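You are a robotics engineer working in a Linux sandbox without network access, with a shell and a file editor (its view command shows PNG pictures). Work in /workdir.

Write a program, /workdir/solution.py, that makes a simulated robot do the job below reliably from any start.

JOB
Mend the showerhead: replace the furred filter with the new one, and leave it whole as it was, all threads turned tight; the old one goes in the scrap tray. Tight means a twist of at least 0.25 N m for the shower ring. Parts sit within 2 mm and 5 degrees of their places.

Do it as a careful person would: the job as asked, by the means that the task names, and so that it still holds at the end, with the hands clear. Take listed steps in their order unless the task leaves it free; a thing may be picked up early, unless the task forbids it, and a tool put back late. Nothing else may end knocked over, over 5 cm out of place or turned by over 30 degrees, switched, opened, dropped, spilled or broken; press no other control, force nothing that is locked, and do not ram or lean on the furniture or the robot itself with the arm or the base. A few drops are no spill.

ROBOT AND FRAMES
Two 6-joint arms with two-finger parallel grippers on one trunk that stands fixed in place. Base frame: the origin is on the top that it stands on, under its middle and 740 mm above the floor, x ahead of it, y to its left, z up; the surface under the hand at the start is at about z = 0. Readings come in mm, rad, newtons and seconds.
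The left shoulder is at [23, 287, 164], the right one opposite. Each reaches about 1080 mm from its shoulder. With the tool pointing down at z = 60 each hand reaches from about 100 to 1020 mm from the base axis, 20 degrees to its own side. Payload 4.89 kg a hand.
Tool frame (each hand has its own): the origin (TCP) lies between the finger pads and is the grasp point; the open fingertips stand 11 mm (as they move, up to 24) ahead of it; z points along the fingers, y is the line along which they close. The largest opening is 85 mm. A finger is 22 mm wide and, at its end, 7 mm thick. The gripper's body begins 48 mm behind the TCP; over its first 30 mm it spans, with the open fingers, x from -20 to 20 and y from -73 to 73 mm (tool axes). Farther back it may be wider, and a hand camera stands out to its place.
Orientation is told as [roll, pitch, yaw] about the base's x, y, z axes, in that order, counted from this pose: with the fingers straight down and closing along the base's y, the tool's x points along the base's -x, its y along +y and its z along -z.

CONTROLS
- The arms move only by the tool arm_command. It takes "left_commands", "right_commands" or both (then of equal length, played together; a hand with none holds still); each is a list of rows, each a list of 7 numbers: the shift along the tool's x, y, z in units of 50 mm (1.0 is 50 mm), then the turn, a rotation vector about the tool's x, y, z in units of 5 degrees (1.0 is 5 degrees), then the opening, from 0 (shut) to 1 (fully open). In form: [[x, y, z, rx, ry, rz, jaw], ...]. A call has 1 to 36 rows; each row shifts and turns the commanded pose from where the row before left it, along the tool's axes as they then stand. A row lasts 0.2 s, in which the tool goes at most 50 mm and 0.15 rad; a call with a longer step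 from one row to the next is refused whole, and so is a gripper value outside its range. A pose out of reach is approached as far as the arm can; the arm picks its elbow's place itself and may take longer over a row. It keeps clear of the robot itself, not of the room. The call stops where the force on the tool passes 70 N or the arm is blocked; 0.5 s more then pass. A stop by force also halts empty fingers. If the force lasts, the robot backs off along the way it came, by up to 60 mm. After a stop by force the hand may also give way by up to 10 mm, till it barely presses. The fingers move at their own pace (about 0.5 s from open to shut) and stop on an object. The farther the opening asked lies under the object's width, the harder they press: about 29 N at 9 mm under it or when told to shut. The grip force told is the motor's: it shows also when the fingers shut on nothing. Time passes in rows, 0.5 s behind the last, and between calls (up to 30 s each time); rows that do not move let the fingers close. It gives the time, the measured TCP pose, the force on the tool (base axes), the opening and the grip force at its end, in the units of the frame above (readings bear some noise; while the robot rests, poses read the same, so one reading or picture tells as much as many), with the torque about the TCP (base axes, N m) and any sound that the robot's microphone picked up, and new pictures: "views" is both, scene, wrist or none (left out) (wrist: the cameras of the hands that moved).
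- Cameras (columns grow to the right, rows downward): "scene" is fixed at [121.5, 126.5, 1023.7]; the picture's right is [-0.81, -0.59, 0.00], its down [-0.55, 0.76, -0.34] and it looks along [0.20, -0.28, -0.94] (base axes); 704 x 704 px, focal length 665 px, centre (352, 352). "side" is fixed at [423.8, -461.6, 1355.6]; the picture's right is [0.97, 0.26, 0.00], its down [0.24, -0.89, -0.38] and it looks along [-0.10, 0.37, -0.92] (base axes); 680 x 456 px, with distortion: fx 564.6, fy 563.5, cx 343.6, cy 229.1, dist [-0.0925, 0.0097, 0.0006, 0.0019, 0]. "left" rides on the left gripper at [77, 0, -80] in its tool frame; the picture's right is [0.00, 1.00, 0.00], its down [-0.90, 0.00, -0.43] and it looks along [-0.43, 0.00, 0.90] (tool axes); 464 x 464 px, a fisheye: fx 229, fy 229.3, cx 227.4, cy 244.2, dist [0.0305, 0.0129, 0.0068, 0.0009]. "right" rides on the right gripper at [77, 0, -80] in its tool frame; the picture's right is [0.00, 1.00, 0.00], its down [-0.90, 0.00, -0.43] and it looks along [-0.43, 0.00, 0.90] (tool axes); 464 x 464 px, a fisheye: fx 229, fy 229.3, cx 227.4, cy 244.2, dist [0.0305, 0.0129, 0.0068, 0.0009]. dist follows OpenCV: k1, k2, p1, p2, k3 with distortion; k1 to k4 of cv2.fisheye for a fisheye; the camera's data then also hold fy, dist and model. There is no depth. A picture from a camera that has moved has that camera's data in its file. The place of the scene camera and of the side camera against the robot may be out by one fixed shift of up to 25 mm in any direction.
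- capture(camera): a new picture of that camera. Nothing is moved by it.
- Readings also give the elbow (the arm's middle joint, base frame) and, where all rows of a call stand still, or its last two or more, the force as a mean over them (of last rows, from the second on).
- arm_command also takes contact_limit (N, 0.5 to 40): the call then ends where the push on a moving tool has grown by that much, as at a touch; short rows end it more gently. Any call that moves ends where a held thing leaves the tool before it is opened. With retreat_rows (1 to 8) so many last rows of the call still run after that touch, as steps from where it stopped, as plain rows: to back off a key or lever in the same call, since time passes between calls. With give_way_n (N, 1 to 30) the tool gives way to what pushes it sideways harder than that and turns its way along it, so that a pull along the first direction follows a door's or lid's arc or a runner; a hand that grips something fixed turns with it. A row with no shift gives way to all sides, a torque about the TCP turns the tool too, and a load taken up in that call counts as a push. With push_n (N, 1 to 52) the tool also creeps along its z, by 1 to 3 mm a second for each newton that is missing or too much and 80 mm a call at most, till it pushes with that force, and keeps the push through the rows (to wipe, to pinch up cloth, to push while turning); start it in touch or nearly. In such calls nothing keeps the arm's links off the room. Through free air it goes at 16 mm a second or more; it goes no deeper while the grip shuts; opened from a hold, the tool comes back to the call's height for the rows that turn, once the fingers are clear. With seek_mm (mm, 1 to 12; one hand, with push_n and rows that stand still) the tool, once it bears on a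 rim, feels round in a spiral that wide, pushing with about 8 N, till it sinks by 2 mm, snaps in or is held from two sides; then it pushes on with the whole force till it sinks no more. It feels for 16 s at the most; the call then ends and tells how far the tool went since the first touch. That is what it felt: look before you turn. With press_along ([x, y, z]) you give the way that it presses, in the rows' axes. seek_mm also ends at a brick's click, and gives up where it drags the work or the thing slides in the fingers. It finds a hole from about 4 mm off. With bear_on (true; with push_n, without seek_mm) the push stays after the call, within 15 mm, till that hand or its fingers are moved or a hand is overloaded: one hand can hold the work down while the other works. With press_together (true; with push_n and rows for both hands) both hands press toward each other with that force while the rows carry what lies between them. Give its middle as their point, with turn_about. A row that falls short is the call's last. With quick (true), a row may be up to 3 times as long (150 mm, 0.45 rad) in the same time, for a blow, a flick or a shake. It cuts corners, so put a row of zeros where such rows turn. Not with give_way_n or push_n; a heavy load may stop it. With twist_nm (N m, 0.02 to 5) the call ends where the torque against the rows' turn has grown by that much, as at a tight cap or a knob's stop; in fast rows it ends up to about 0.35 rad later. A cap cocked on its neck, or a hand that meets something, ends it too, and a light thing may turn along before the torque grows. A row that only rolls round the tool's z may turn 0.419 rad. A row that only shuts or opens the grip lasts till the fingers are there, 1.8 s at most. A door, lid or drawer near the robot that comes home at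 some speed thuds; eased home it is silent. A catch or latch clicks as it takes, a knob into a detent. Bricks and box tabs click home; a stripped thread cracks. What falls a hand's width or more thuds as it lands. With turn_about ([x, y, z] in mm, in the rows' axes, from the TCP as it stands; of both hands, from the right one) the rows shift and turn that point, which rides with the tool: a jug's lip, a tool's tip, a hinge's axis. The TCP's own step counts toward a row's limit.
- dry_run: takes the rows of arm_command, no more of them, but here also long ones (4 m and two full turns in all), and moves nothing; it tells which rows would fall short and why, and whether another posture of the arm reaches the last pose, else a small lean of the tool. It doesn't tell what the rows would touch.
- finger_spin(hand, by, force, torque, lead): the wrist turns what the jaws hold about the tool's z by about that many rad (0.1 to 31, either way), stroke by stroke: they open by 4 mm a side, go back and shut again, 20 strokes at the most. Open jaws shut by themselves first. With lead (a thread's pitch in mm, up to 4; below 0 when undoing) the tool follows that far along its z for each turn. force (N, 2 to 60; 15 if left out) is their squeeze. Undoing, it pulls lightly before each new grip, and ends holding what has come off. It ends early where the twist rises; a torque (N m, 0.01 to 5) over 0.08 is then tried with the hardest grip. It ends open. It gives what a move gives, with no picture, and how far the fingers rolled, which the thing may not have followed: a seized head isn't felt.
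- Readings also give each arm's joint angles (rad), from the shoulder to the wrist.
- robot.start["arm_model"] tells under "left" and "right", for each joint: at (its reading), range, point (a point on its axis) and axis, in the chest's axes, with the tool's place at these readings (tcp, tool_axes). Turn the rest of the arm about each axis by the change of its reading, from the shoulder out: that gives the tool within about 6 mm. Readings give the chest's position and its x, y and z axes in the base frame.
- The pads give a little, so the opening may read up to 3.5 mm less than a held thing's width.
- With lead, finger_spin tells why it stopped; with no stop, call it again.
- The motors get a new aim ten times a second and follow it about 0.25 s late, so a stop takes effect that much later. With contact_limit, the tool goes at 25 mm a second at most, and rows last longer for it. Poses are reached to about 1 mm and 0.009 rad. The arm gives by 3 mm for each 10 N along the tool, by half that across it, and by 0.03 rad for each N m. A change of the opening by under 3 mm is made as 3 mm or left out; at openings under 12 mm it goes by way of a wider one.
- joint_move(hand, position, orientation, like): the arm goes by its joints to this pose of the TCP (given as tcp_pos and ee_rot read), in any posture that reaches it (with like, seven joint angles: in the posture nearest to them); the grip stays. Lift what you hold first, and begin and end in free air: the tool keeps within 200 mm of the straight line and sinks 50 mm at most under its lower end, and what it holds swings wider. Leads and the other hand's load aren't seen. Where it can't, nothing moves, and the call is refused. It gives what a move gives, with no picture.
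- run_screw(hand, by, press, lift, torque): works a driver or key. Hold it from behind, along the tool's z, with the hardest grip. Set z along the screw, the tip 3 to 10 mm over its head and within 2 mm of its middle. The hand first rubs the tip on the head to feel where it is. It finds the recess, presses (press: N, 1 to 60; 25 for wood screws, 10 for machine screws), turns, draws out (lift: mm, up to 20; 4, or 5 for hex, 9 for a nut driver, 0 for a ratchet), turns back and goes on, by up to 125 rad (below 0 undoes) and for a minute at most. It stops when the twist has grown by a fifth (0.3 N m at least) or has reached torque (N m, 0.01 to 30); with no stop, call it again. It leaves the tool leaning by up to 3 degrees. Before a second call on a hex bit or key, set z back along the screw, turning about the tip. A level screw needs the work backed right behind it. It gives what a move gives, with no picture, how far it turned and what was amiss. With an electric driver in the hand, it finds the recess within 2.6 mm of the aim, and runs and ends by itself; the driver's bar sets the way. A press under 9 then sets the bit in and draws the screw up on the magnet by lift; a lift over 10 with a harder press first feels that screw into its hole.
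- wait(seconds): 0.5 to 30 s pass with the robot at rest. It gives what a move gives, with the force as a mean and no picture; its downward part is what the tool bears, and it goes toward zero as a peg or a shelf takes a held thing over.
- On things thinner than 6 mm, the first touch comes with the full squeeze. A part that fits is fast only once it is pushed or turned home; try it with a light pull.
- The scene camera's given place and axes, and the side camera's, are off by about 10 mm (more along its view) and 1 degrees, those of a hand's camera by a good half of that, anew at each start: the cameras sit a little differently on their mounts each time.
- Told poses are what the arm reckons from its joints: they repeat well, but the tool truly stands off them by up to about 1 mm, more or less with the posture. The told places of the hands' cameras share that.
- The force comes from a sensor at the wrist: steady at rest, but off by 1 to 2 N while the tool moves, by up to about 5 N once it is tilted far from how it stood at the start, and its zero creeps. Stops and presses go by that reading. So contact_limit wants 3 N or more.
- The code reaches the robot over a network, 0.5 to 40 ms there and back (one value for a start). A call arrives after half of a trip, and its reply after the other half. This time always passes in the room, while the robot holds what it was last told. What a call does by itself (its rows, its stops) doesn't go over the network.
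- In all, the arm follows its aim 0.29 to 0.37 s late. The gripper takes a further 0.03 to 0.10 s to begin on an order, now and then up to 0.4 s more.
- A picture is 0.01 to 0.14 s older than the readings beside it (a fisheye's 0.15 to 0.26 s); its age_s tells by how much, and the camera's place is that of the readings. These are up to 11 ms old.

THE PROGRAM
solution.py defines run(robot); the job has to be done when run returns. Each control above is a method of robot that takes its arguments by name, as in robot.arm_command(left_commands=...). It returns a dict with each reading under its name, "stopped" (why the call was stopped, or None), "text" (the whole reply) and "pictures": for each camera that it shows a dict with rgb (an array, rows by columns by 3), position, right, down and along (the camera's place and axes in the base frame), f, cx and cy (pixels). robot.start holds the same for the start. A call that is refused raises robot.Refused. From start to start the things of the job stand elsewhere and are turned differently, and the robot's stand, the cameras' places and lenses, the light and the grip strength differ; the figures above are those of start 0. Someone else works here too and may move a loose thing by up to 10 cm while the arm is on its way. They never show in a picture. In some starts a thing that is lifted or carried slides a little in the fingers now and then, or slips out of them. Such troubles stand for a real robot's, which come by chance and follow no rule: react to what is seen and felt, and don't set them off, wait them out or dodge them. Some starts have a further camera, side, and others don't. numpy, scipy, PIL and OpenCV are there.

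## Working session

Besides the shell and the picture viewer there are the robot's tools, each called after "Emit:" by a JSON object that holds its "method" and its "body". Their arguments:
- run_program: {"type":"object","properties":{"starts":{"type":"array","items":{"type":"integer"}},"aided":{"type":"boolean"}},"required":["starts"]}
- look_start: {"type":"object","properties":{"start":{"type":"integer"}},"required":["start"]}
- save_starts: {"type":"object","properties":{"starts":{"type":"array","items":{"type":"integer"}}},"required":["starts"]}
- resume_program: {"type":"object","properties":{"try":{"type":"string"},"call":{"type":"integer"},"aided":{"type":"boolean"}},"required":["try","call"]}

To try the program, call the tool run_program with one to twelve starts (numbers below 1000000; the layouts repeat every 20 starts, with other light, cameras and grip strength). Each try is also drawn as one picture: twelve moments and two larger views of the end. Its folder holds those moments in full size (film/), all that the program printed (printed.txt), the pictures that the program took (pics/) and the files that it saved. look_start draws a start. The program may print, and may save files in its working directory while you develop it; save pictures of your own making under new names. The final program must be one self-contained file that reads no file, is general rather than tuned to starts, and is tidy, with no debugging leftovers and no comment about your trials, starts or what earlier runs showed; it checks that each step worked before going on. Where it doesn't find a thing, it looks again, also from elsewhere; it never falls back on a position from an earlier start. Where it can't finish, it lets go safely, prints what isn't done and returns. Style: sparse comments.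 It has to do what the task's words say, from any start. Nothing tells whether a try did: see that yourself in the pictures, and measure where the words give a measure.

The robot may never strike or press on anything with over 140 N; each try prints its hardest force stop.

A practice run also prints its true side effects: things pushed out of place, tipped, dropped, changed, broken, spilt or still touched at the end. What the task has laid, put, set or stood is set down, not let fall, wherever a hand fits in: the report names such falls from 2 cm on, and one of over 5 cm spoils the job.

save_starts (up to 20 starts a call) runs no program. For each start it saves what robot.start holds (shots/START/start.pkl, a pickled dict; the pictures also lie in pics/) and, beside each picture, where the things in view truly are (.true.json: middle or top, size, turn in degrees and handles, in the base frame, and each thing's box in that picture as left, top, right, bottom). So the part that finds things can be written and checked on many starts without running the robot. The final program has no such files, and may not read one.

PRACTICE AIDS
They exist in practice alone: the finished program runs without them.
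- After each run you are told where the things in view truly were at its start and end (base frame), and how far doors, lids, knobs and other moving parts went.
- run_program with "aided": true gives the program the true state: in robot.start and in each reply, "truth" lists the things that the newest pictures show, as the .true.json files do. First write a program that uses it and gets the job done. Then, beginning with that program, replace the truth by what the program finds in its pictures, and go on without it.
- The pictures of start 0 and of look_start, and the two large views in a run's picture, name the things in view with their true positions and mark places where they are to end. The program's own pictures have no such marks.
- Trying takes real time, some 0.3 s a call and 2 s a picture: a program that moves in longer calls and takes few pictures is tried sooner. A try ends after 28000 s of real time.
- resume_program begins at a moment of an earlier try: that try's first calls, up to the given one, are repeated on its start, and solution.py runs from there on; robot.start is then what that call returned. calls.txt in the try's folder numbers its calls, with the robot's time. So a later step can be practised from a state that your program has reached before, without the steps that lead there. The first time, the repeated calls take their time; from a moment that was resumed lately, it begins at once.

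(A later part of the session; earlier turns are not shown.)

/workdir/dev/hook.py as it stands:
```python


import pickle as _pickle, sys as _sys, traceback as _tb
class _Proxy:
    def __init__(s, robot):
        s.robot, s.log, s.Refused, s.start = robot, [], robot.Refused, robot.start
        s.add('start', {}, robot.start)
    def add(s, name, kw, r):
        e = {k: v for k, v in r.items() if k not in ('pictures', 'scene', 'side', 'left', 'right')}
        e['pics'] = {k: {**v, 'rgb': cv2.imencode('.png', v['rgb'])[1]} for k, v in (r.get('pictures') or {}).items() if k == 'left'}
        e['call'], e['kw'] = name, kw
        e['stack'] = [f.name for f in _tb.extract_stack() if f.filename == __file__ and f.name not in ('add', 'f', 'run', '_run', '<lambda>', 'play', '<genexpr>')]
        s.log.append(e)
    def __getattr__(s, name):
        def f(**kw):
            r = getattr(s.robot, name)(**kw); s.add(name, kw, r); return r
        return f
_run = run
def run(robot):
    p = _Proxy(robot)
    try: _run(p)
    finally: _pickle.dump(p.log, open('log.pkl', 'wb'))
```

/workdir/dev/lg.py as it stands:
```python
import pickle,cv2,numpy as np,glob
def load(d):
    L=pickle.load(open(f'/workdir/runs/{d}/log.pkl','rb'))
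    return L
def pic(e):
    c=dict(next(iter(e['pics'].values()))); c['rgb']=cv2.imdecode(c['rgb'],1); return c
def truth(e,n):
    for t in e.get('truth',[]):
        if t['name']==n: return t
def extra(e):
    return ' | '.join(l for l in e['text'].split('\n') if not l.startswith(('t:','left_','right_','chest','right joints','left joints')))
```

```bash
cd /workdir; ls dev; cat dev/build.sh; cat dev/p_robot.py
```

```text
base.py
base2.py
build.sh
cal.pkl
d1.py
e1.py
e2.py
e3.py
e4.py
e5.py
e6.py
ex.py
hook.py
lg.py
mont.py
p_robot.py
p_vision.py
pics.py
prog.py
replay.py
show.py
t1.py
t10.py
t11.py
t12.py
t2.py
t3.py
t4.py
t5.py
t6.py
t7.py
t8.py
t9.py
tv.py
v1.py
vis0.py
#!/bin/sh
cd /workdir/dev
cat p_vision.py p_robot.py > prog.py
if [ "$1" = clean ]; then cp prog.py ../solution.py; else cat prog.py hook.py $2 > ../solution.py; fi
python3 -m py_compile ../solution.py && rm -rf ../__pycache__


class Mishap(Exception):
    """A step went wrong and can be tried again."""


class Unfinished(Exception):
    """The job cannot go on."""


def pointing_down(yaw):
    return turned(UP * yaw) @ np.diag([-1.0, 1.0, -1.0])


def distance(a, b):
    return np.linalg.norm(np.asarray(a)[..., :2] - np.asarray(b)[..., :2], axis=-1)


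class Hand:
    """One arm, kept pointing down and moved in base coordinates."""

    def __init__(self, robot, side):
        self.robot, self.side, self.mount = robot, side, np.zeros(6)
        self.read(robot.start)
        self.jaw = min(self.width, 85.0)

    def read(self, reply):
        def value(name):
            return np.array(reply[f"{self.side}_{name}"], float)

        self.tcp, self.width, self.twist = value("tcp_pos"), float(value("grip_width")), value("moment")[2]
        self.tool = Rotation.from_euler("xyz", value("ee_rot")).as_matrix() @ pointing_down(0.0)
        joints = value("joint angles")
        wound = joints[6] - joints[0] if self.side == "left" else joints[0] - joints[6]
        yaw = np.arctan2(-self.tool[1, 0], -self.tool[0, 0])
        self.yaw = yaw + 2 * np.pi * np.round((wound - yaw) / (2 * np.pi))
        self.reply = reply
        return reply.get("stopped")

    def play(self, steps, **options):
        """Run steps of mm and rad in the tool's axes. Returns why they were stopped."""
        rows = [[*map(float, s[:3] / 50), *map(float, np.degrees(s[3:]) / 5), self.jaw / 85] for s in steps]
        for first in range(0, len(rows), 36):
            commands = {f"{self.side}_commands": rows[first:first + 36]}
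            stopped = self.read(self.robot.arm_command(**commands, **options))
            if stopped:
                return stopped
        return None

    def move(self, xy=None, z=None, yaw=None, step=30.0):
        goal = np.array([*(self.tcp[:2] if xy is None else xy[:2]), self.tcp[2] if z is None else z])
        turn = 0.0 if yaw is None else yaw - self.yaw
        count = int(np.ceil(max(np.linalg.norm(goal - self.tcp) / step, abs(turn) / 0.13, 1)))
        steps = np.zeros((count, 6))
        for k in range(count):
            steps[k, :3] = (goal - self.tcp) @ pointing_down(self.yaw + turn * k / count) / count
        steps[:, 5] = -turn / count
        lean = Rotation.from_matrix(self.tool.T @ pointing_down(self.yaw)).as_rotvec()
        steps[0, 3:5] = np.clip(lean[:2], -0.05, 0.05)
        if self.play(steps) or np.linalg.norm(goal - self.tcp) > 12:
            raise Mishap("the hand didn't get where it was sent")

    def settle(self, xy, z):
        for _ in range(3):
            self.move(xy, z, step=10)
            if distance(self.tcp, xy) < 0.3:
                break

    def lower(self, z, step=2.0):
        """Go down to this height, or to a touch."""
        count = int(np.ceil(max((self.tcp[2] - z) / step, 1)))
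        return self.play(np.tile([0, 0, (self.tcp[2] - z) / count, 0, 0, 0], (count, 1)), contact_limit=4)

    def rise(self, z, step=10.0):
        if z > self.tcp[2]:
            count = int(np.ceil((z - self.tcp[2]) / step))
            if self.play(np.tile([0, 0, (self.tcp[2] - z) / count, 0, 0, 0], (count, 1))):
                raise Mishap("the lift was stopped")

    def fingers(self, opening):
        self.jaw = opening
        self.play(np.zeros((4, 6)))

    def look(self):
        self.play(np.zeros((1, 6)), views="wrist")
        return View(self.reply["pictures"][self.side], self.tcp, self.tool, self.width, self.mount)

    def spin(self, by, torque):
        stopped = self.read(self.robot.finger_spin(hand=self.side, by=by, force=25, torque=torque,
                                                   lead=float(np.copysign(THREAD_LEAD, by))))
        return stopped or ""


@dataclass(frozen=True)
class Part:
    """width: across the grip. grip: the TCP's height over the foot. seat: the foot's height over the rim."""
    name: str
    shape: Shape
    width: float
    grip: float
    seat: float

    @property
    def height(self):
        return max(height for _, height in self.shape.edges)


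SHOWER_RING = Part("shower ring", RING, 57.5, 22.0, -5.5)
SPRAY_PLATE = Part("spray plate", PLATE, 41.0, 32.5, -6.0)
OLD_FILTER = Part("furred filter", FILTER, 12.0, 35.5, -18.0)
NEW_FILTER = Part("new filter", FILTER, 12.0, 35.5, -18.0)
THREAD_LEAD = 2.0
RING_HOME = -9.0
TIGHT = 0.45
IN_BORE_OPENING = 15.5
HOVER = 53.0
VIEWPOINTS = ((300, 0, 300), (320, -170, 280), (320, 170, 280), (400, 0, 330))
# The robot's own stand and shoulders, as x, y and radius.
BODY = np.array([(0, 0, 85), (45, 0, 50), (70, -228, 75), (70, 228, 75)], float)


class Job:
    def __init__(self, robot):
        self.hand, self.other = Hand(robot, "left"), Hand(robot, "right")
        self.head = upright(0, 0, 12 + RIM_OVER_BOARD)
        self.board = self.tray = self.held = None
        self.places = {}
        self.grey = 0.0
        self.offset, self.hang = np.zeros(2), 0.0

    @property
    def rim(self):
        return self.head[2]

    @property
    def floor(self):
        return self.rim - RIM_OVER_BOARD

    def on_head(self, xy):
        return distance(xy, self.head) < 15

    # Looking

    def overview(self, viewpoint):
        self.hand.rise(self.rim + HOVER)
        self.hand.jaw = 85.0
        self.hand.move(viewpoint[:2], viewpoint[2], 0.0)
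        return self.hand.look()

    def survey(self):
        """Find the board, the head, the tray and the new filter."""
        heads = []
        self.hand.rise(310)
        for viewpoint in VIEWPOINTS:
            view = self.overview(viewpoint)
            board = find_board(view, self.floor)
            if board is None:
                continue
            if self.board is None or board.size.prod() > 1.05 * self.board.size.prod():
                self.board = board
            heads += find_discs(view, board, self.rim + 6, 29)[:2]
            if self.tray is None:
                self.tray = find_tray(view, board, self.floor + 16)
            for xy in find_green(view, board, self.floor + 5)[:1]:
                self.places.setdefault(NEW_FILTER, xy)
            if self.tray is not None and NEW_FILTER in self.places:
                self.other.rise(320)
                self.other.move(self.board.centre + [270, -350], 320)
                if any(self.measure_head(xy) for xy in heads):
                    return
                heads = []
        raise Unfinished("the showerhead, the new filter and the scrap tray weren't all found")

    def measure_head(self, xy):
        """Calibrate the camera on the head from all round, and feel how high the head is."""
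        hand = self.hand
        hand.mount[:] = 0
        hand.move(xy, self.rim + 138, 0.0)
        views = [hand.look()]
        head, quality = fit(views, WHOLE_HEAD, seek(views, WHOLE_HEAD, upright(*xy, self.rim), 22, 1.5), (0, 1, 2))
        if quality < 0.5:
            return False
        head[2] = self.rim
        for yaw, back, z in ((0, 77, HOVER), (np.pi / 2, 0, HOVER), (0, 0, HOVER), (-np.pi / 2, 0, HOVER),
                             (-np.pi / 2, 77, HOVER), (-np.pi, 0, HOVER), (-np.pi, 0, 138)):
            hand.move(head[:2] - back * pointing_down(yaw)[:2, 0], self.rim + z, yaw)
            views.append(hand.look())
        head, quality = calibrate(views, head)
        if quality < 0.5:
            return False
        top = SPRAY_PLATE.seat + SPRAY_PLATE.height + 1 + fingertip(0)
        hand.jaw = 0.0
        hand.move(head, self.rim + top + 12, 0.0)
        if not hand.lower(self.rim + top - 12, 1.0):
            hand.rise(self.rim + HOVER)
            return False
        head[2] = hand.tcp[2] - top
        hand.rise(self.rim + HOVER)
        self.head, _ = calibrate(views, head)
        self.grey = face_colour(views[3], self.head, 12, 11, blueness)
        self.places.update({part: self.head[:2] for part in (SHOWER_RING, SPRAY_PLATE, OLD_FILTER)})
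        self.board.clutter = self.board.clutter[distance(self.board.clutter, self.places[NEW_FILTER]) > 35]
        return True

    def sight_head(self, view, shape, rise=0.0):
        """Update the head's place from a shape that sits on it."""
        guess = self.head + [0, 0, rise, 0, 0]
        for reach in (4, 14):
            pose, quality = fit([view], shape, seek([view], shape, guess, reach))
            if self.is_plate(view, pose, quality) if shape is PLATE else quality > 0.62:
                self.head[:2] = pose[:2]
                return True
        return False

    @staticmethod
    def is_plate(view, pose, quality):
        return quality > 0.42 and nozzles(view, pose) > 0.13

    def looks_like(self, part, view, pose, quality):
        if part is SHOWER_RING:
            return quality > 0.62
        if part is SPRAY_PLATE:
            return self.is_plate(view, pose, quality)
        if part is NEW_FILTER:
            return quality > 0.5 and face_colour(view, pose, 3, 17, greenness) > 0.25
        brown = face_colour(view, pose, 3, 17, blueness) < self.grey - 0.22
        return quality > 0.5 and brown and face_colour(view, pose, 3, 17, greenness) < 0.25

    def seated(self, part, view):
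        """The part's pose if the view shows it in its place in the head."""
        if part is SHOWER_RING:
            guesses = [seek([view], RING, self.head + [0, 0, z, 0, 0], 4) for z in (RING_HOME, part.seat, 0)]
            pose, quality = max((fit([view], RING, guess) for guess in guesses), key=lambda found: found[1])
            return pose if quality > 0.5 else None
        found = self.sight_head(view, PLATE, part.seat) if part is SPRAY_PLATE else self.sight_head(view, OPEN_HEAD)
        pose = self.head + [0, 0, part.seat, 0, 0]
        return pose if found and self.looks_like(part, view, pose, 1.0) else None

    def obstacles(self, but=None):
        others = [xy + circle(12)[:, :2] * part.shape.radius for part, xy in self.places.items() if part is not but]
        return cKDTree(np.vstack([self.board.clutter, *others]))

    def free_yaw(self, part, xy, yaws=np.arange(-6, 4) * np.pi / 6):
        """The yaw that leaves the most room round the fingers and the camera."""
        obstacles = self.obstacles(part)

        def room(yaw):
            ahead, across = pointing_down(yaw)[:2, :2].T
            knuckles = xy + np.outer([-1, 1], across) * (part.width / 2 + 30)
            low = 30 if self.on_head(xy) else obstacles.query(knuckles)[0].min()
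            high = np.array([xy + 85 * ahead, xy + 55 * across, xy - 55 * across])
            body = (distance(high[:, None], BODY) - BODY[:, 2]).min() - 25
            return min(low, 30) + 2 * min(body, 30) - 4 * abs(yaw)

        return max(yaws, key=room)

    def hover(self, part, xy, yaw):
        self.hand.rise(self.rim + HOVER)
        self.hand.jaw = part.width + 18
        self.hand.move(xy, self.rim + HOVER, yaw)
        return self.hand.look()

    def examine(self, part, xy):
        """The part's pose if it lies about here."""
        yaw = self.free_yaw(part, xy)
        views = [self.hover(part, xy, yaw)]
        if self.on_head(xy):
            pose = self.seated(part, views[0])
            if pose is not None:
                return pose
        else:
            pose, quality = fit(views, part.shape, seek(views, part.shape, upright(*xy, self.floor), 18))
            room = min(self.board.margin(pose[:2]) - 6, self.obstacles(part).query(pose[:2])[0])
            if room > part.shape.radius and quality > 0.55 and self.looks_like(part, views[0], pose, quality):
                return pose
        if all(distance(xy, seen) > 30 for seen in self.candidates(part, views[0])) and not self.on_head(xy):
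            return None
        turns = [turn for turn in yaw + np.array([-2, -1.5, -1, 1, 1.5, 2]) if -np.pi <= turn <= np.pi / 2]
        views.append(self.hover(part, xy, self.free_yaw(part, xy, turns)))
        pose, quality = fit_leaning(views, part.shape, upright(*xy, self.rim - 6 if self.on_head(xy) else self.floor))
        if np.hypot(*pose[3:]) < 0.08 and abs(pose[2] - self.floor) < 3:
            pose, quality = fit(views, part.shape, upright(*pose[:2], self.floor))
        return pose if self.looks_like(part, views[0], pose, quality) else None

    def candidates(self, part, view):
        if part is NEW_FILTER:
            return find_green(view, self.board, self.floor + 5)
        radius, height = part.shape.clear[0]
        hole = 21 if part is SHOWER_RING else 0
        return find_discs(view, self.board, self.floor + height, radius, hole)

    def locate(self, part):
        """Look where the part was last, then all over the board."""
        guesses = [self.places[part]]
        for viewpoint in (*VIEWPOINTS, None):
            for xy in guesses:
                pose = self.examine(part, xy)
                if pose is not None:
                    self.places[part] = pose[:2]
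                    return pose
            if viewpoint is not None:
                taken = [xy for other, xy in self.places.items() if other is not part]
                guesses = [xy for xy in self.candidates(part, self.overview(viewpoint))
                           if min(distance(xy, [self.head[:2], *taken])) > 25] + [self.head[:2].copy()]
        raise Unfinished(f"the {part.name} wasn't found")

    # Handling

    def pick(self, part):
        hand = self.hand
        for _ in range(3):
            pose = self.locate(part)
            if distance(pose, hand.tcp) < 6:
                break
        lean = np.hypot(*pose[3:])
        top = placed(UP * part.height, pose)
        xy, z = pose[:2], pose[2] + part.grip
        if lean > 0.08:
            yaws = np.arctan2(-pose[3], pose[4]) + np.pi * np.arange(-2, 2)
            hand.move(yaw=self.free_yaw(part, xy, yaws[(yaws > -3.5) & (yaws < 1.9)]))
            xy = placed(UP * (part.height + 6), pose)[:2]
            z = top[2] + part.grip - part.height - 3 * np.sin(lean)
        else:
            hand.move(yaw=self.free_yaw(part, xy))
        if part.shape is FILTER and self.on_head(xy):
            hand.fingers(IN_BORE_OPENING)
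        hand.settle(xy, z + 20)
        hand.lower(z)
        if hand.tcp[2] > z + (2.5 if lean < 0.08 else 5):
            raise Mishap(f"the fingers met something on their way to the {part.name}")
        self.clasp(part, pose)
        if lean > 0.08:
            raise Mishap(f"the {part.name} has to be laid flat first")

    def clasp(self, part, pose):
        hand = self.hand
        hand.fingers(max(part.width - 12, 0))
        self.held = part
        self.offset = np.array([(pose[:3] - hand.tcp) @ hand.tool[:, 0], 0.0])
        self.hang = hand.tcp[2] - pose[2] + part.shape.radius * np.sin(np.hypot(*pose[3:]))
        if not self.holding():
            raise Mishap(f"the {part.name} wasn't caught")

    def holding(self):
        return self.held is not None and abs(self.hand.width - self.held.width) < 3.5

    def check_hold(self, view):
        """The held part must still sit in the fingers as it was taken."""
        hand, shape = self.hand, self.held.shape
        taken = upright(*(hand.tcp[:2] + hand.tool[:2, :2] @ self.offset), hand.tcp[2] - self.hang)
        pose, quality = fit([view], shape, seek([view], shape, taken, 3, 0.75))
        if not self.holding() or quality < 0.3 or distance(pose, taken) > 1.6:
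            raise Mishap(f"the {self.held.name} slid in the fingers")

    def carry(self, xy, spare=0.0):
        """Take the held part to this place, as low as what lies under the way allows."""
        hand = self.hand
        way = np.linspace(hand.tcp[:2], xy[:2], 40)
        if distance(way, self.head).min() < 69:
            foot = self.rim + (18 if self.on_head(self.places[SPRAY_PLATE]) else 6)
        elif self.obstacles(self.held).query(way)[0].min() < 50 or self.board.margin(way).min() < 30:
            foot = self.floor + 38
        else:
            foot = self.floor + 12
        try:
            hand.rise(foot + self.hang + spare, 6)
            hand.move(z=foot + self.hang + spare, step=10)
            hand.move(xy, step=20)
        finally:
            self.places[self.held] = hand.tcp[:2]
        if not self.holding():
            raise Mishap(f"the {self.held.name} slipped out of the fingers")

    def release(self, opening):
        part, self.held = self.held, None
        self.places[part] = self.hand.tcp[:2]
        self.hand.fingers(opening)
        self.hand.rise(self.rim + HOVER, 6)

    def set_down(self, height):
        """Lower the held part till it touches, and let go."""
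        hand = self.hand
        if not hand.lower(height + self.hang + 14, 4):
            hand.lower(height + self.hang - 8)
        if not self.holding():
            raise Mishap(f"the {self.held.name} slipped out of the fingers")
        self.release(self.held.width + 14)

    def park(self, part, spare=0.0):
        """Set the held part down on a bare place of the board."""
        bare = self.board.bare
        room = np.minimum(self.obstacles(part).query(bare)[0], 75) + 0.5 * np.minimum(self.board.margin(bare), 125)
        spot = bare[np.argmax(room - 0.15 * distance(bare, self.head))]
        if distance(self.hand.tcp, self.head) < 30:
            self.carry(self.head[:2] + (spot - self.head[:2]) * 72 / distance(spot, self.head), spare)
        self.carry(spot, spare)
        self.set_down(self.floor)

    def discard(self, part):
        hand = self.hand
        for _ in range(3):
            self.carry(self.tray - 45 * hand.tool[:2, 0])
            view = hand.look()
            tray = find_tray(view, self.board, self.floor + 16)
            if tray is None:
                break
            moved, self.tray = distance(tray, self.tray), tray
            if moved < 20:
                self.carry(tray)
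                self.set_down(self.floor + 4)
                return
        self.park(part)
        self.find_tray_again()
        raise Mishap("the scrap tray wasn't where it had been")

    def find_tray_again(self):
        for viewpoint in VIEWPOINTS:
            tray = find_tray(self.overview(viewpoint), self.board, self.floor + 16)
            if tray is not None:
                self.tray = tray
                return
        raise Unfinished("the scrap tray wasn't found")

    def insert(self, part):
        """Put the held part on its seat in the head, feeling about if it catches."""
        hand = self.hand
        self.carry(self.head[:2] - 72 * hand.tool[:2, 0])
        view = hand.look()
        self.check_hold(view)
        if not (self.sight_head(view, PLATE, SPRAY_PLATE.seat) if part is SHOWER_RING else self.sight_head(view, OPEN_HEAD)):
            raise Mishap("the head wasn't seen")
        aim = self.head[:2] - hand.tool[:2, :2] @ self.offset
        self.carry(aim)
        home = self.rim + part.seat + self.hang
        z = self.rim + 3 + self.hang if part is not SHOWER_RING else hand.tcp[2]
        for shift in np.vstack([np.zeros(3), circle(6) * 0.7, circle(9) * 1.4]):
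            hand.settle(aim + shift[:2], z)
            hand.lower(home - 3, 1.2)
            if not self.holding():
                raise Mishap(f"the {part.name} slipped out of the fingers")
            if hand.tcp[2] < home + 1.5:
                break
            z = hand.tcp[2] + 2.5
            hand.rise(z)
        else:
            raise Mishap(f"the {part.name} didn't go in")
        self.release(IN_BORE_OPENING if part.shape is FILTER else part.width + 14)
        if self.seated(part, self.hover(part, self.head, hand.yaw)) is None:
            raise Mishap(f"the {part.name} doesn't sit right")

    def let_go(self):
        """Free the hand, setting down what it holds."""
        if self.holding():
            try:
                self.park(self.held, spare=6.0)
            except Mishap:
                if self.holding():
                    self.set_down(self.floor)
        if self.held is not None:
            self.release(self.hand.width + 4 if self.on_head(self.hand.tcp) else self.held.width + 14)
        self.hand.rise(self.rim + HOVER, 6)

    def bring(self, part, deliver):
        for _ in range(8):
            try:
                if self.held is None:
                    self.pick(part)
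                return deliver(part)
            except Mishap as mishap:
                print(f"Trying again: {mishap}.")
                self.let_go()
        raise Unfinished(f"the {part.name} couldn't be handled")

    # The thread

    def reach_round_ring(self, foot):
        hand = self.hand
        hand.jaw = SHOWER_RING.width + 18
        hand.move(self.head, self.rim + HOVER, 0.0)
        hand.settle(self.head, self.rim + foot + SHOWER_RING.grip + 20)
        hand.lower(self.rim + foot + SHOWER_RING.grip, 3)

    def unscrew(self):
        hand = self.hand
        self.reach_round_ring(RING_HOME)
        for _ in range(4):
            if "come off" in hand.spin(-20, 1.2):
                hand.jaw = SHOWER_RING.width - 12
                self.held, self.hang = SHOWER_RING, SHOWER_RING.grip
                return
        raise Unfinished("the shower ring doesn't come off")

    def tighten(self):
        hand = self.hand
        self.reach_round_ring(SHOWER_RING.seat)
        for _ in range(4):
            if "torque" in hand.spin(20, TIGHT):
                break
        else:
            raise Unfinished("the shower ring doesn't get tight")
        hand.fingers(SHOWER_RING.width + 18)
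        if not self.sight_head(self.hover(SHOWER_RING, self.head, 0.0), WHOLE_HEAD):
            raise Unfinished("the shower ring doesn't sit right")


def run(robot):
    job = Job(robot)
    steps = [
        ("find the parts", job.survey),
        ("unscrew the ring", job.unscrew),
        ("put the ring aside", lambda: job.bring(SHOWER_RING, job.park)),
        ("put the spray plate aside", lambda: job.bring(SPRAY_PLATE, job.park)),
        ("scrap the furred filter", lambda: job.bring(OLD_FILTER, job.discard)),
        ("fit the new filter", lambda: job.bring(NEW_FILTER, job.insert)),
        ("fit the spray plate", lambda: job.bring(SPRAY_PLATE, job.insert)),
        ("put the ring on", lambda: job.bring(SHOWER_RING, job.insert)),
        ("tighten the ring", job.tighten),
    ]
    try:
        while steps:
            steps[0][1]()
            steps.pop(0)
        print("The showerhead is mended.")
    except (Unfinished, Mishap, robot.Refused) as trouble:
        print(f"Stopped: {trouble}. Not done: {', '.join(name for name, _ in steps)}.")
    try:
        job.let_go()
        job.hand.rise(job.rim + 200, 20)
    except (Mishap, robot.Refused) as trouble:
        print(f"The hand may not be clear: {trouble}.")
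```

```bash
cd /workdir; cat dev/p_vision.py; cat dev/hook.py; cat dev/ex.py; cat dev/e6.py; cat dev/show.py
```

```text
"""Replace the showerhead's filter with the left arm, guided by its wrist camera and by touch."""
from dataclasses import dataclass

import cv2
import numpy as np
from scipy.optimize import least_squares
from scipy.spatial import cKDTree
from scipy.spatial.transform import Rotation


@dataclass(frozen=True)
class Shape:
    """A round thing in mm: its clear and its faint edges (radius, height), and solids (r0, r1, z0, z1)."""
    clear: tuple
    faint: tuple
    solids: tuple

    @property
    def edges(self):
        return self.clear + self.faint

    @property
    def radius(self):
        return max(radius for radius, _ in self.edges)


# Loose parts count from their foot, the head from the rim of its bore.
RING = Shape(((29.1, 15), (20.9, 15)), (), ((20.9, 29.1, 12, 15), (25.7, 29.1, 0, 12)))
PLATE = Shape(((20.5, 17),), ((24.5, 9), (24.5, 6)), ((0, 20.5, 0, 17), (0, 24.5, 6, 9)))
FILTER = Shape(((20.5, 5), (6, 17)), ((20.5, 1),), ((0, 20.5, 1, 5), (0, 6, 5, 17)))
WHOLE_HEAD = Shape(((29.1, 6), (20.5, 11)), (), ((0, 29.1, -9, 6), (0, 20.5, 6, 11)))
OPEN_HEAD = Shape(((25.2, 0), (20.8, 0)), (), ((20.8, 25.2, -18, 0),))
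RIM_OVER_BOARD = 40.0
UP = np.array([0.0, 0.0, 1.0])


def turned(vector):
    return Rotation.from_rotvec(vector).as_matrix()


def upright(x, y, z):
    """A pose is x, y, z and the tilts about x and y."""
    return np.array([x, y, z, 0.0, 0.0])


def placed(points, pose):
    return points @ turned([pose[3], pose[4], 0.0]).T + pose[:3]


def circle(count):
    a = np.arange(count) * 2 * np.pi / count
    return np.column_stack([np.cos(a), np.sin(a), 0 * a])


def fingertip(opening):
    """How far the fingertips stand ahead of the TCP."""
    return 11 + 54.9 * (np.sqrt(1 - (opening / 114.3 - 0.092) ** 2) - 0.759)


class View:
    """A wrist picture. mount is the correction of the camera's told place and axes."""

    def __init__(self, picture, tcp, tool, opening, mount):
        self.picture, self.tcp, self.tool, self.opening, self.mount = picture, tcp, tool, opening, mount
        self.axes = np.column_stack([picture["right"], picture["down"], picture["along"]])
        self.image = cv2.GaussianBlur(np.sqrt(picture["rgb"].astype(np.float32) + 4), (0, 0), 0.7)

    @property
    def eye(self):
        return self.picture["position"] + self.axes @ self.mount[:3]

    def project(self, points):
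        c = self.picture
        q = (points - self.eye) @ (self.axes @ turned(self.mount[3:]))
        r = np.hypot(q[..., 0], q[..., 1]) + 1e-9
        t = np.arctan2(r, q[..., 2])
        d = t * np.polyval([*c["dist"][::-1], 1.0], t * t) / r
        return np.stack([c["cx"] + c["f"] * d * q[..., 0], c["cy"] + c["fy"] * d * q[..., 1]], -1)

    def sample(self, pixels):
        grid = pixels.reshape(-1, pixels.shape[-2], 2).astype(np.float32)
        found = cv2.remap(self.image, grid[..., 0], grid[..., 1], cv2.INTER_CUBIC, borderMode=cv2.BORDER_REPLICATE)
        return found.reshape(*pixels.shape[:-1], 3)

    def shows(self, points):
        """Which points lie in the picture and not behind the gripper."""
        pixels = self.project(points)
        size = np.array(self.image.shape[1::-1])
        seen = ((pixels > 4) & (pixels < size - 5)).all(-1)
        seen &= np.linalg.norm(pixels - [self.picture["cx"], self.picture["cy"]], axis=-1) < 0.55 * size[0]
        eye = (self.eye - self.tcp) @ self.tool
        ray = (points - self.tcp) @ self.tool - eye
        tip = fingertip(self.opening)
        for x in (12.5, 6, 0, -6, -12.5):
            t = (x - eye[0]) / np.minimum(ray[..., 0], -1e-6)
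            out, z = abs(eye[1] + t * ray[..., 1]) - self.opening / 2, eye[2] + t * ray[..., 2]
            finger = (z < tip + 1.5) & (out > -1.2) & (out < 10 + 0.7 * (tip - z))
            seen &= ~((t < 1) & (finger | (z < -25)))
        return seen

    def colours(self, points):
        """Log of red, green and blue at these points."""
        return 2 * np.log(np.maximum(self.sample(self.project(points)), 1.0))


def outline(view, shape, pose, count=72):
    """Points of the shape's edges that the view shows, with their edge's number, pixels and normals."""
    outward = np.tile(circle(count), (len(shape.edges), 1))
    number = np.repeat(np.arange(len(shape.edges)), count)
    radius, height = np.array(shape.edges, float)[number].T
    points = outward * radius[:, None] + UP * height[:, None]
    sight = (view.eye - pose[:3]) @ turned([pose[3], pose[4], 0.0]) - points
    sight /= np.linalg.norm(sight, axis=1, keepdims=True)
    path = points[:, None] + sight[:, None] * np.arange(0.6, 60)[:, None]
    r, z = np.hypot(path[..., 0], path[..., 1]), path[..., 2]
    seen = view.shows(placed(points, pose))
    for r0, r1, z0, z1 in shape.solids:
        seen &= ~((r > r0 + 0.1) & (r < r1 - 0.1) & (z > z0 + 0.1) & (z < z1 - 0.1)).any(1)
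    points, outward = points[seen], outward[seen]
    pixels = view.project(placed(points, pose))
    along = view.project(placed(points + 0.1 * np.cross(UP, outward), pose)) - pixels
    normals = along[:, ::-1] * [1, -1] / (np.linalg.norm(along, axis=1, keepdims=True) + 1e-9)
    return points, number[seen], pixels, normals


class Trace:
    """The picture's edges that lie next to a shape's outline."""

    def __init__(self, view, shape, pose, reach):
        self.view = view
        self.points, self.number, pixels, self.normals = outline(view, shape, pose)
        self.found, self.weight = pixels, np.zeros(len(pixels))
        if not len(pixels):
            return
        steps = np.arange(-reach - 1, reach + 1.01, 0.25)
        profile = view.sample(pixels[:, None] + self.normals[:, None] * steps[:, None])
        slope = np.linalg.norm(profile[:, 4:] - profile[:, :-4], axis=2)
        before, at, after, steps = slope[:, :-2], slope[:, 1:-1], slope[:, 2:], steps[3:-3]
        score = np.where((at >= before) & (at > after), np.sqrt(at) * np.exp(-0.5 * (steps / reach) ** 2), 0)
        best = np.arange(len(pixels)), score.argmax(1)
        fine = (before - after)[best] / np.minimum((before - 2 * at + after)[best], -1e-6)
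        self.found = pixels + self.normals * (steps[best[1]] + 0.125 * np.clip(fine, -1, 1))[:, None]
        self.weight = np.clip(at[best] / 0.5, 0, 1) * (score[best] > 0)

    def gaps(self, pose):
        return ((self.view.project(placed(self.points, pose)) - self.found) * self.normals).sum(1)


def agreement(view, shape, pose):
    """The share of each clear edge that the picture bears out; the least of them."""
    trace = Trace(view, shape, pose, 3)
    if len(trace.points) < 25:
        return 0.0
    match = trace.weight * np.exp(-0.5 * (trace.gaps(pose) / 0.9) ** 2)
    return min(match[trace.number == k].sum() / max((trace.number == k).sum(), 12) for k in range(len(shape.clear)))


def seek(views, shape, pose, reach, step=1.0, rises=(0.0,)):
    """The shift of the pose that puts its outline on the most contrast."""
    line = np.arange(-reach, reach + 0.01, step)
    shifts = np.stack(np.meshgrid(line, line, rises), -1).reshape(-1, 3)
    score = np.zeros(len(shifts))
    for view in views:
        points, _, _, normals = outline(view, shape, pose, 40)
        if len(points):
            pixels = view.project(placed(points, pose) + shifts[:, None])
            contrast = np.linalg.norm(view.sample(pixels + normals * step) - view.sample(pixels - normals * step), axis=2)
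            score += np.sqrt(contrast).mean(1)
    return pose + [*shifts[score.argmax()], 0, 0]


def fit(views, shape, pose, free=(0, 1), reaches=(4, 3, 2)):
    """Refine the free entries of the pose. Returns it with its agreement in the worst view."""
    basis = np.diag([1, 1, 1, 0.03, 0.03])[list(free)]
    for reach in reaches:
        traces = [Trace(view, shape, pose, reach) for view in views]

        def misfit(x):
            return np.concatenate([0.05 * x] + [t.weight * t.gaps(pose + x @ basis) for t in traces])

        pose = pose + least_squares(misfit, np.zeros(len(basis)), loss="cauchy", f_scale=0.5, max_nfev=12).x @ basis
    return pose, min(agreement(view, shape, pose) for view in views)


def fit_leaning(views, shape, pose):
    """Like fit, for a thing that may lean any way on or beside something."""
    fits = []
    for lean in np.vstack([np.zeros(3), circle(6) * 0.35, circle(10) * 0.75]):
        guess = pose + [0, 0, shape.radius * np.sin(np.linalg.norm(lean)), *lean[:2]]
        guess = seek(views, shape, guess, 16, 2.0, (-12, -6, 0, 6, 14, 24))
        fits.append(fit(views, shape, guess, range(5), (5, 4, 3, 2)))
    return max(fits, key=lambda found: found[1])


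def calibrate(views, head):
    """Fit the camera's mount, in place, and the head's x and y to views of it from all round."""
    mount = views[0].mount
    poses = [fit([v], WHOLE_HEAD, seek([v], WHOLE_HEAD, head, 18, 1.5), (0, 1, 2))[0] for v in views]
    scale = np.array([1, 1, 1, 0.002, 0.002, 0.002])
    x = np.r_[mount / scale, head[:2]]
    for reach, loss in ((2, "linear"), (3, "cauchy"), (2, "cauchy")):
        traces = [Trace(v, WHOLE_HEAD, p, reach) for v, p in zip(views, poses)]

        def misfit(x):
            mount[:] = x[:6] * scale
            return np.concatenate([0.1 * x[:6]] + [t.weight * t.gaps(upright(*x[6:], head[2])) for t in traces])

        x = least_squares(misfit, x, loss=loss, f_scale=0.5).x
        mount[:] = x[:6] * scale
        poses = [upright(*x[6:], head[2])] * len(views)
    return poses[0], min(agreement(view, WHOLE_HEAD, poses[0]) for view in views)


def greenness(colours):
    return colours[..., 1] - np.maximum(colours[..., 0], colours[..., 2])


def redness(colours):
    return colours[..., 0] - colours[..., 1]


def blueness(colours):
    return colours[..., 2] - colours[..., 0]


def face_colour(view, pose, radius, height, measure):
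    points = placed(circle(48) * radius + UP * height, pose)
    points = points[view.shows(points)]
    return float(np.median(measure(view.colours(points)))) if len(points) > 5 else 0.0


def nozzles(view, pose):
    """How plainly the spray plate's outer circle of 18 nozzles shows."""
    points = placed(circle(144) * 16.8 + UP * 17.5, pose)
    seen = view.shows(points)
    if seen.sum() < 60:
        return 0.0
    light = view.colours(points[seen]).mean(1)
    light -= light.mean()
    wave = np.exp(2j * np.pi * 18 * np.flatnonzero(seen) / 144)
    return float(abs(np.mean(light * wave)) / (light.std() + 0.03))


class Plan:
    """A view laid flat on a level plane."""
    CELL = 1.5

    def __init__(self, view, height, reach=480):
        line = np.arange(-reach, reach, self.CELL)
        self.xy = np.stack(np.meshgrid(line + view.eye[0], line + view.eye[1], indexing="ij"), -1)
        points = np.dstack([self.xy, np.full(self.xy.shape[:2], float(height))])
        self.seen = view.shows(points)
        self.colours = cv2.GaussianBlur(view.colours(points), (0, 0), 1.0)

    def blobs(self, mask, least):
        """The points of each patch of at least so many square mm, largest first."""
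        mask = cv2.morphologyEx((mask & self.seen).astype(np.uint8), cv2.MORPH_OPEN, np.ones((3, 3), np.uint8))
        _, labels, stats, _ = cv2.connectedComponentsWithStats(mask)
        areas = stats[1:, cv2.CC_STAT_AREA] * self.CELL ** 2
        return [self.xy[labels == k + 1] for k in np.argsort(-areas) if areas[k] >= least]

    def band_mean(self, image, inner, outer):
        line = np.arange(-30, 31) * self.CELL
        r = np.hypot(*np.meshgrid(line, line))
        kernel = ((r >= inner) & (r <= outer)).astype(np.float32)
        return cv2.filter2D(image.astype(np.float32), -1, kernel / kernel.sum())

    def peaks(self, score, least, most=4):
        places = []
        while len(places) < most and score.max() > least:
            places.append(self.xy[np.unravel_index(score.argmax(), score.shape)])
            score = np.where(np.linalg.norm(self.xy - places[-1], axis=-1) < 35, -1, score)
        return places


class Board:
    """The blue work board: a rectangle, with its bare places and the clutter on it."""

    def __init__(self, plan, points, bare):
        centre, size, angle = cv2.minAreaRect(points.astype(np.float32))
        self.centre, self.size = np.array(centre), np.array(size)
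        self.axes = turned([0, 0, np.radians(angle)])[:2, :2]
        self.blue = float(np.median(blueness(plan.colours)[bare]))
        self.bare = points[::23]
        self.clutter = np.vstack([[[1e4, 1e4]], *plan.blobs(~bare & (self.margin(plan.xy) > 10), 60)])[::3]

    def margin(self, xy):
        """How far inside the board's edge."""
        return (self.size / 2 - abs((xy - self.centre) @ self.axes)).min(-1)


def find_board(view, height):
    plan = Plan(view, height)
    blue = blueness(plan.colours)
    usable = plan.seen & (redness(plan.colours) < 0.7)
    levels = np.clip(blue[usable] * 100 + 128, 0, 255).astype(np.uint8)
    split = (cv2.threshold(levels, 0, 255, cv2.THRESH_OTSU)[0] - 128) / 100
    bare = usable & (blue > split) & (greenness(plan.colours) < 0.3)
    patches = plan.blobs(bare, 80000)
    return Board(plan, patches[0], bare) if patches else None


def find_discs(view, board, height, radius, hole=0.0):
    """Places on the board where something round lies that is neither blue, green nor red."""
    plan = Plan(view, height)
    thing = np.clip((board.blue - blueness(plan.colours) - 0.1) / 0.2, 0, 1) * plan.seen
    thing *= (greenness(plan.colours) < 0.3) & (redness(plan.colours) < 0.75)
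    score = plan.band_mean(thing, hole + 1, radius - 1) - plan.band_mean(thing, radius + 6, radius + 12)
    if hole:
        score -= plan.band_mean(thing, 0, hole - 8)
    return plan.peaks(np.where(board.margin(plan.xy) > 0, score, -1), 0.3)


def find_green(view, board, height):
    plan = Plan(view, height)
    patches = plan.blobs(greenness(plan.colours) > 0.33, 300)
    places = [p.mean(0) for p in patches if len(p) * plan.CELL ** 2 < 3500]
    return sorted((p for p in places if board.margin(p) > -130), key=lambda p: -board.margin(p))


def find_tray(view, board, height):
    plan = Plan(view, height)
    for patch in plan.blobs(redness(plan.colours) > 0.75, 3000):
        centre, size, _ = cv2.minAreaRect(patch.astype(np.float32))
        if 70 < min(size) and max(size) < 140 and board.margin(np.array(centre)) > -130:
            return np.array(centre)
    return None


import pickle as _pickle, sys as _sys, traceback as _tb
class _Proxy:
    def __init__(s, robot):
        s.robot, s.log, s.Refused, s.start = robot, [], robot.Refused, robot.start
        s.add('start', {}, robot.start)
    def add(s, name, kw, r):
        e = {k: v for k, v in r.items() if k not in ('pictures', 'scene', 'side', 'left', 'right')}
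        e['pics'] = {k: {**v, 'rgb': cv2.imencode('.png', v['rgb'])[1]} for k, v in (r.get('pictures') or {}).items() if k == 'left'}
        e['call'], e['kw'] = name, kw
        e['stack'] = [f.name for f in _tb.extract_stack() if f.filename == __file__ and f.name not in ('add', 'f', 'run', '_run', '<lambda>', 'play', '<genexpr>')]
        s.log.append(e)
    def __getattr__(s, name):
        def f(**kw):
            r = getattr(s.robot, name)(**kw); s.add(name, kw, r); return r
        return f
_run = run
def run(robot):
    p = _Proxy(robot)
    try: _run(p)
    finally: _pickle.dump(p.log, open('log.pkl', 'wb'))


def tr(h, tag=''):
    T = {t['name']: t for t in h.reply.get('truth', [])}
    g = lambda n: (T[n]['centre'], T[n]['tilt'], T[n]['yaw']) if n in T else None
    print(tag, h.tcp, round(h.yaw, 2), h.width, 'F', h.reply['left_contact_force'], 'M', h.reply['left_moment'], 'ring', g('shower ring'), 'plate', g('spray plate'), (h.reply['stopped'] or '')[:150], h.reply.get('fingers rolled', ''), h.reply.get('sound', ''))


def run(robot):
    h = Hand(robot, 'left'); h.jaw = 45.5; tr(h, 'start')
    for k in range(3):
        h.play(np.tile([0, 0, 0, 0, 0, -0.1], (5, 1)), push_n=5); tr(h, 'back')
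        h.play(np.tile([0, 0, 0, 0, 0, 0.1], (5, 1)), push_n=5); tr(h, 'forth')
import sys
from lg import *
np.set_printoptions(precision=1,suppress=True,linewidth=220)
L=load(sys.argv[1]); a=int(sys.argv[2]) if len(sys.argv)>2 else 0; b=int(sys.argv[3]) if len(sys.argv)>3 else len(L)
prev={}
for i,e in enumerate(L):
    ch=[]
    for t in e.get('truth',[]):
        if t['name'] in('filter','furred filter','spray plate','shower ring','showerhead','scrap tray'):
            k=(tuple(int(x) for x in t['centre']),t['tilt'])
            if prev.get(t['name'])!=k: ch.append(f"{t['name'].split()[-1] if t['name']!='furred filter' else 'old'}{k[0]}t{k[1]}".replace(' ',''))
            prev[t['name']]=k
    if a<=i<b: print(i,f"{e['t']:.0f}",'>'.join(e['stack'][-3:]),np.array(e['left_tcp_pos']),f"y{e['left_ee_rot'][2]:.1f} w{e['left_grip_width']}",'F',np.array(e['left_contact_force']),(e.get('stopped') or '')[:70],'SHORT' if 'out of reach' in e.get('text','') else '',e.get('sound',''),' '.join(ch))
```

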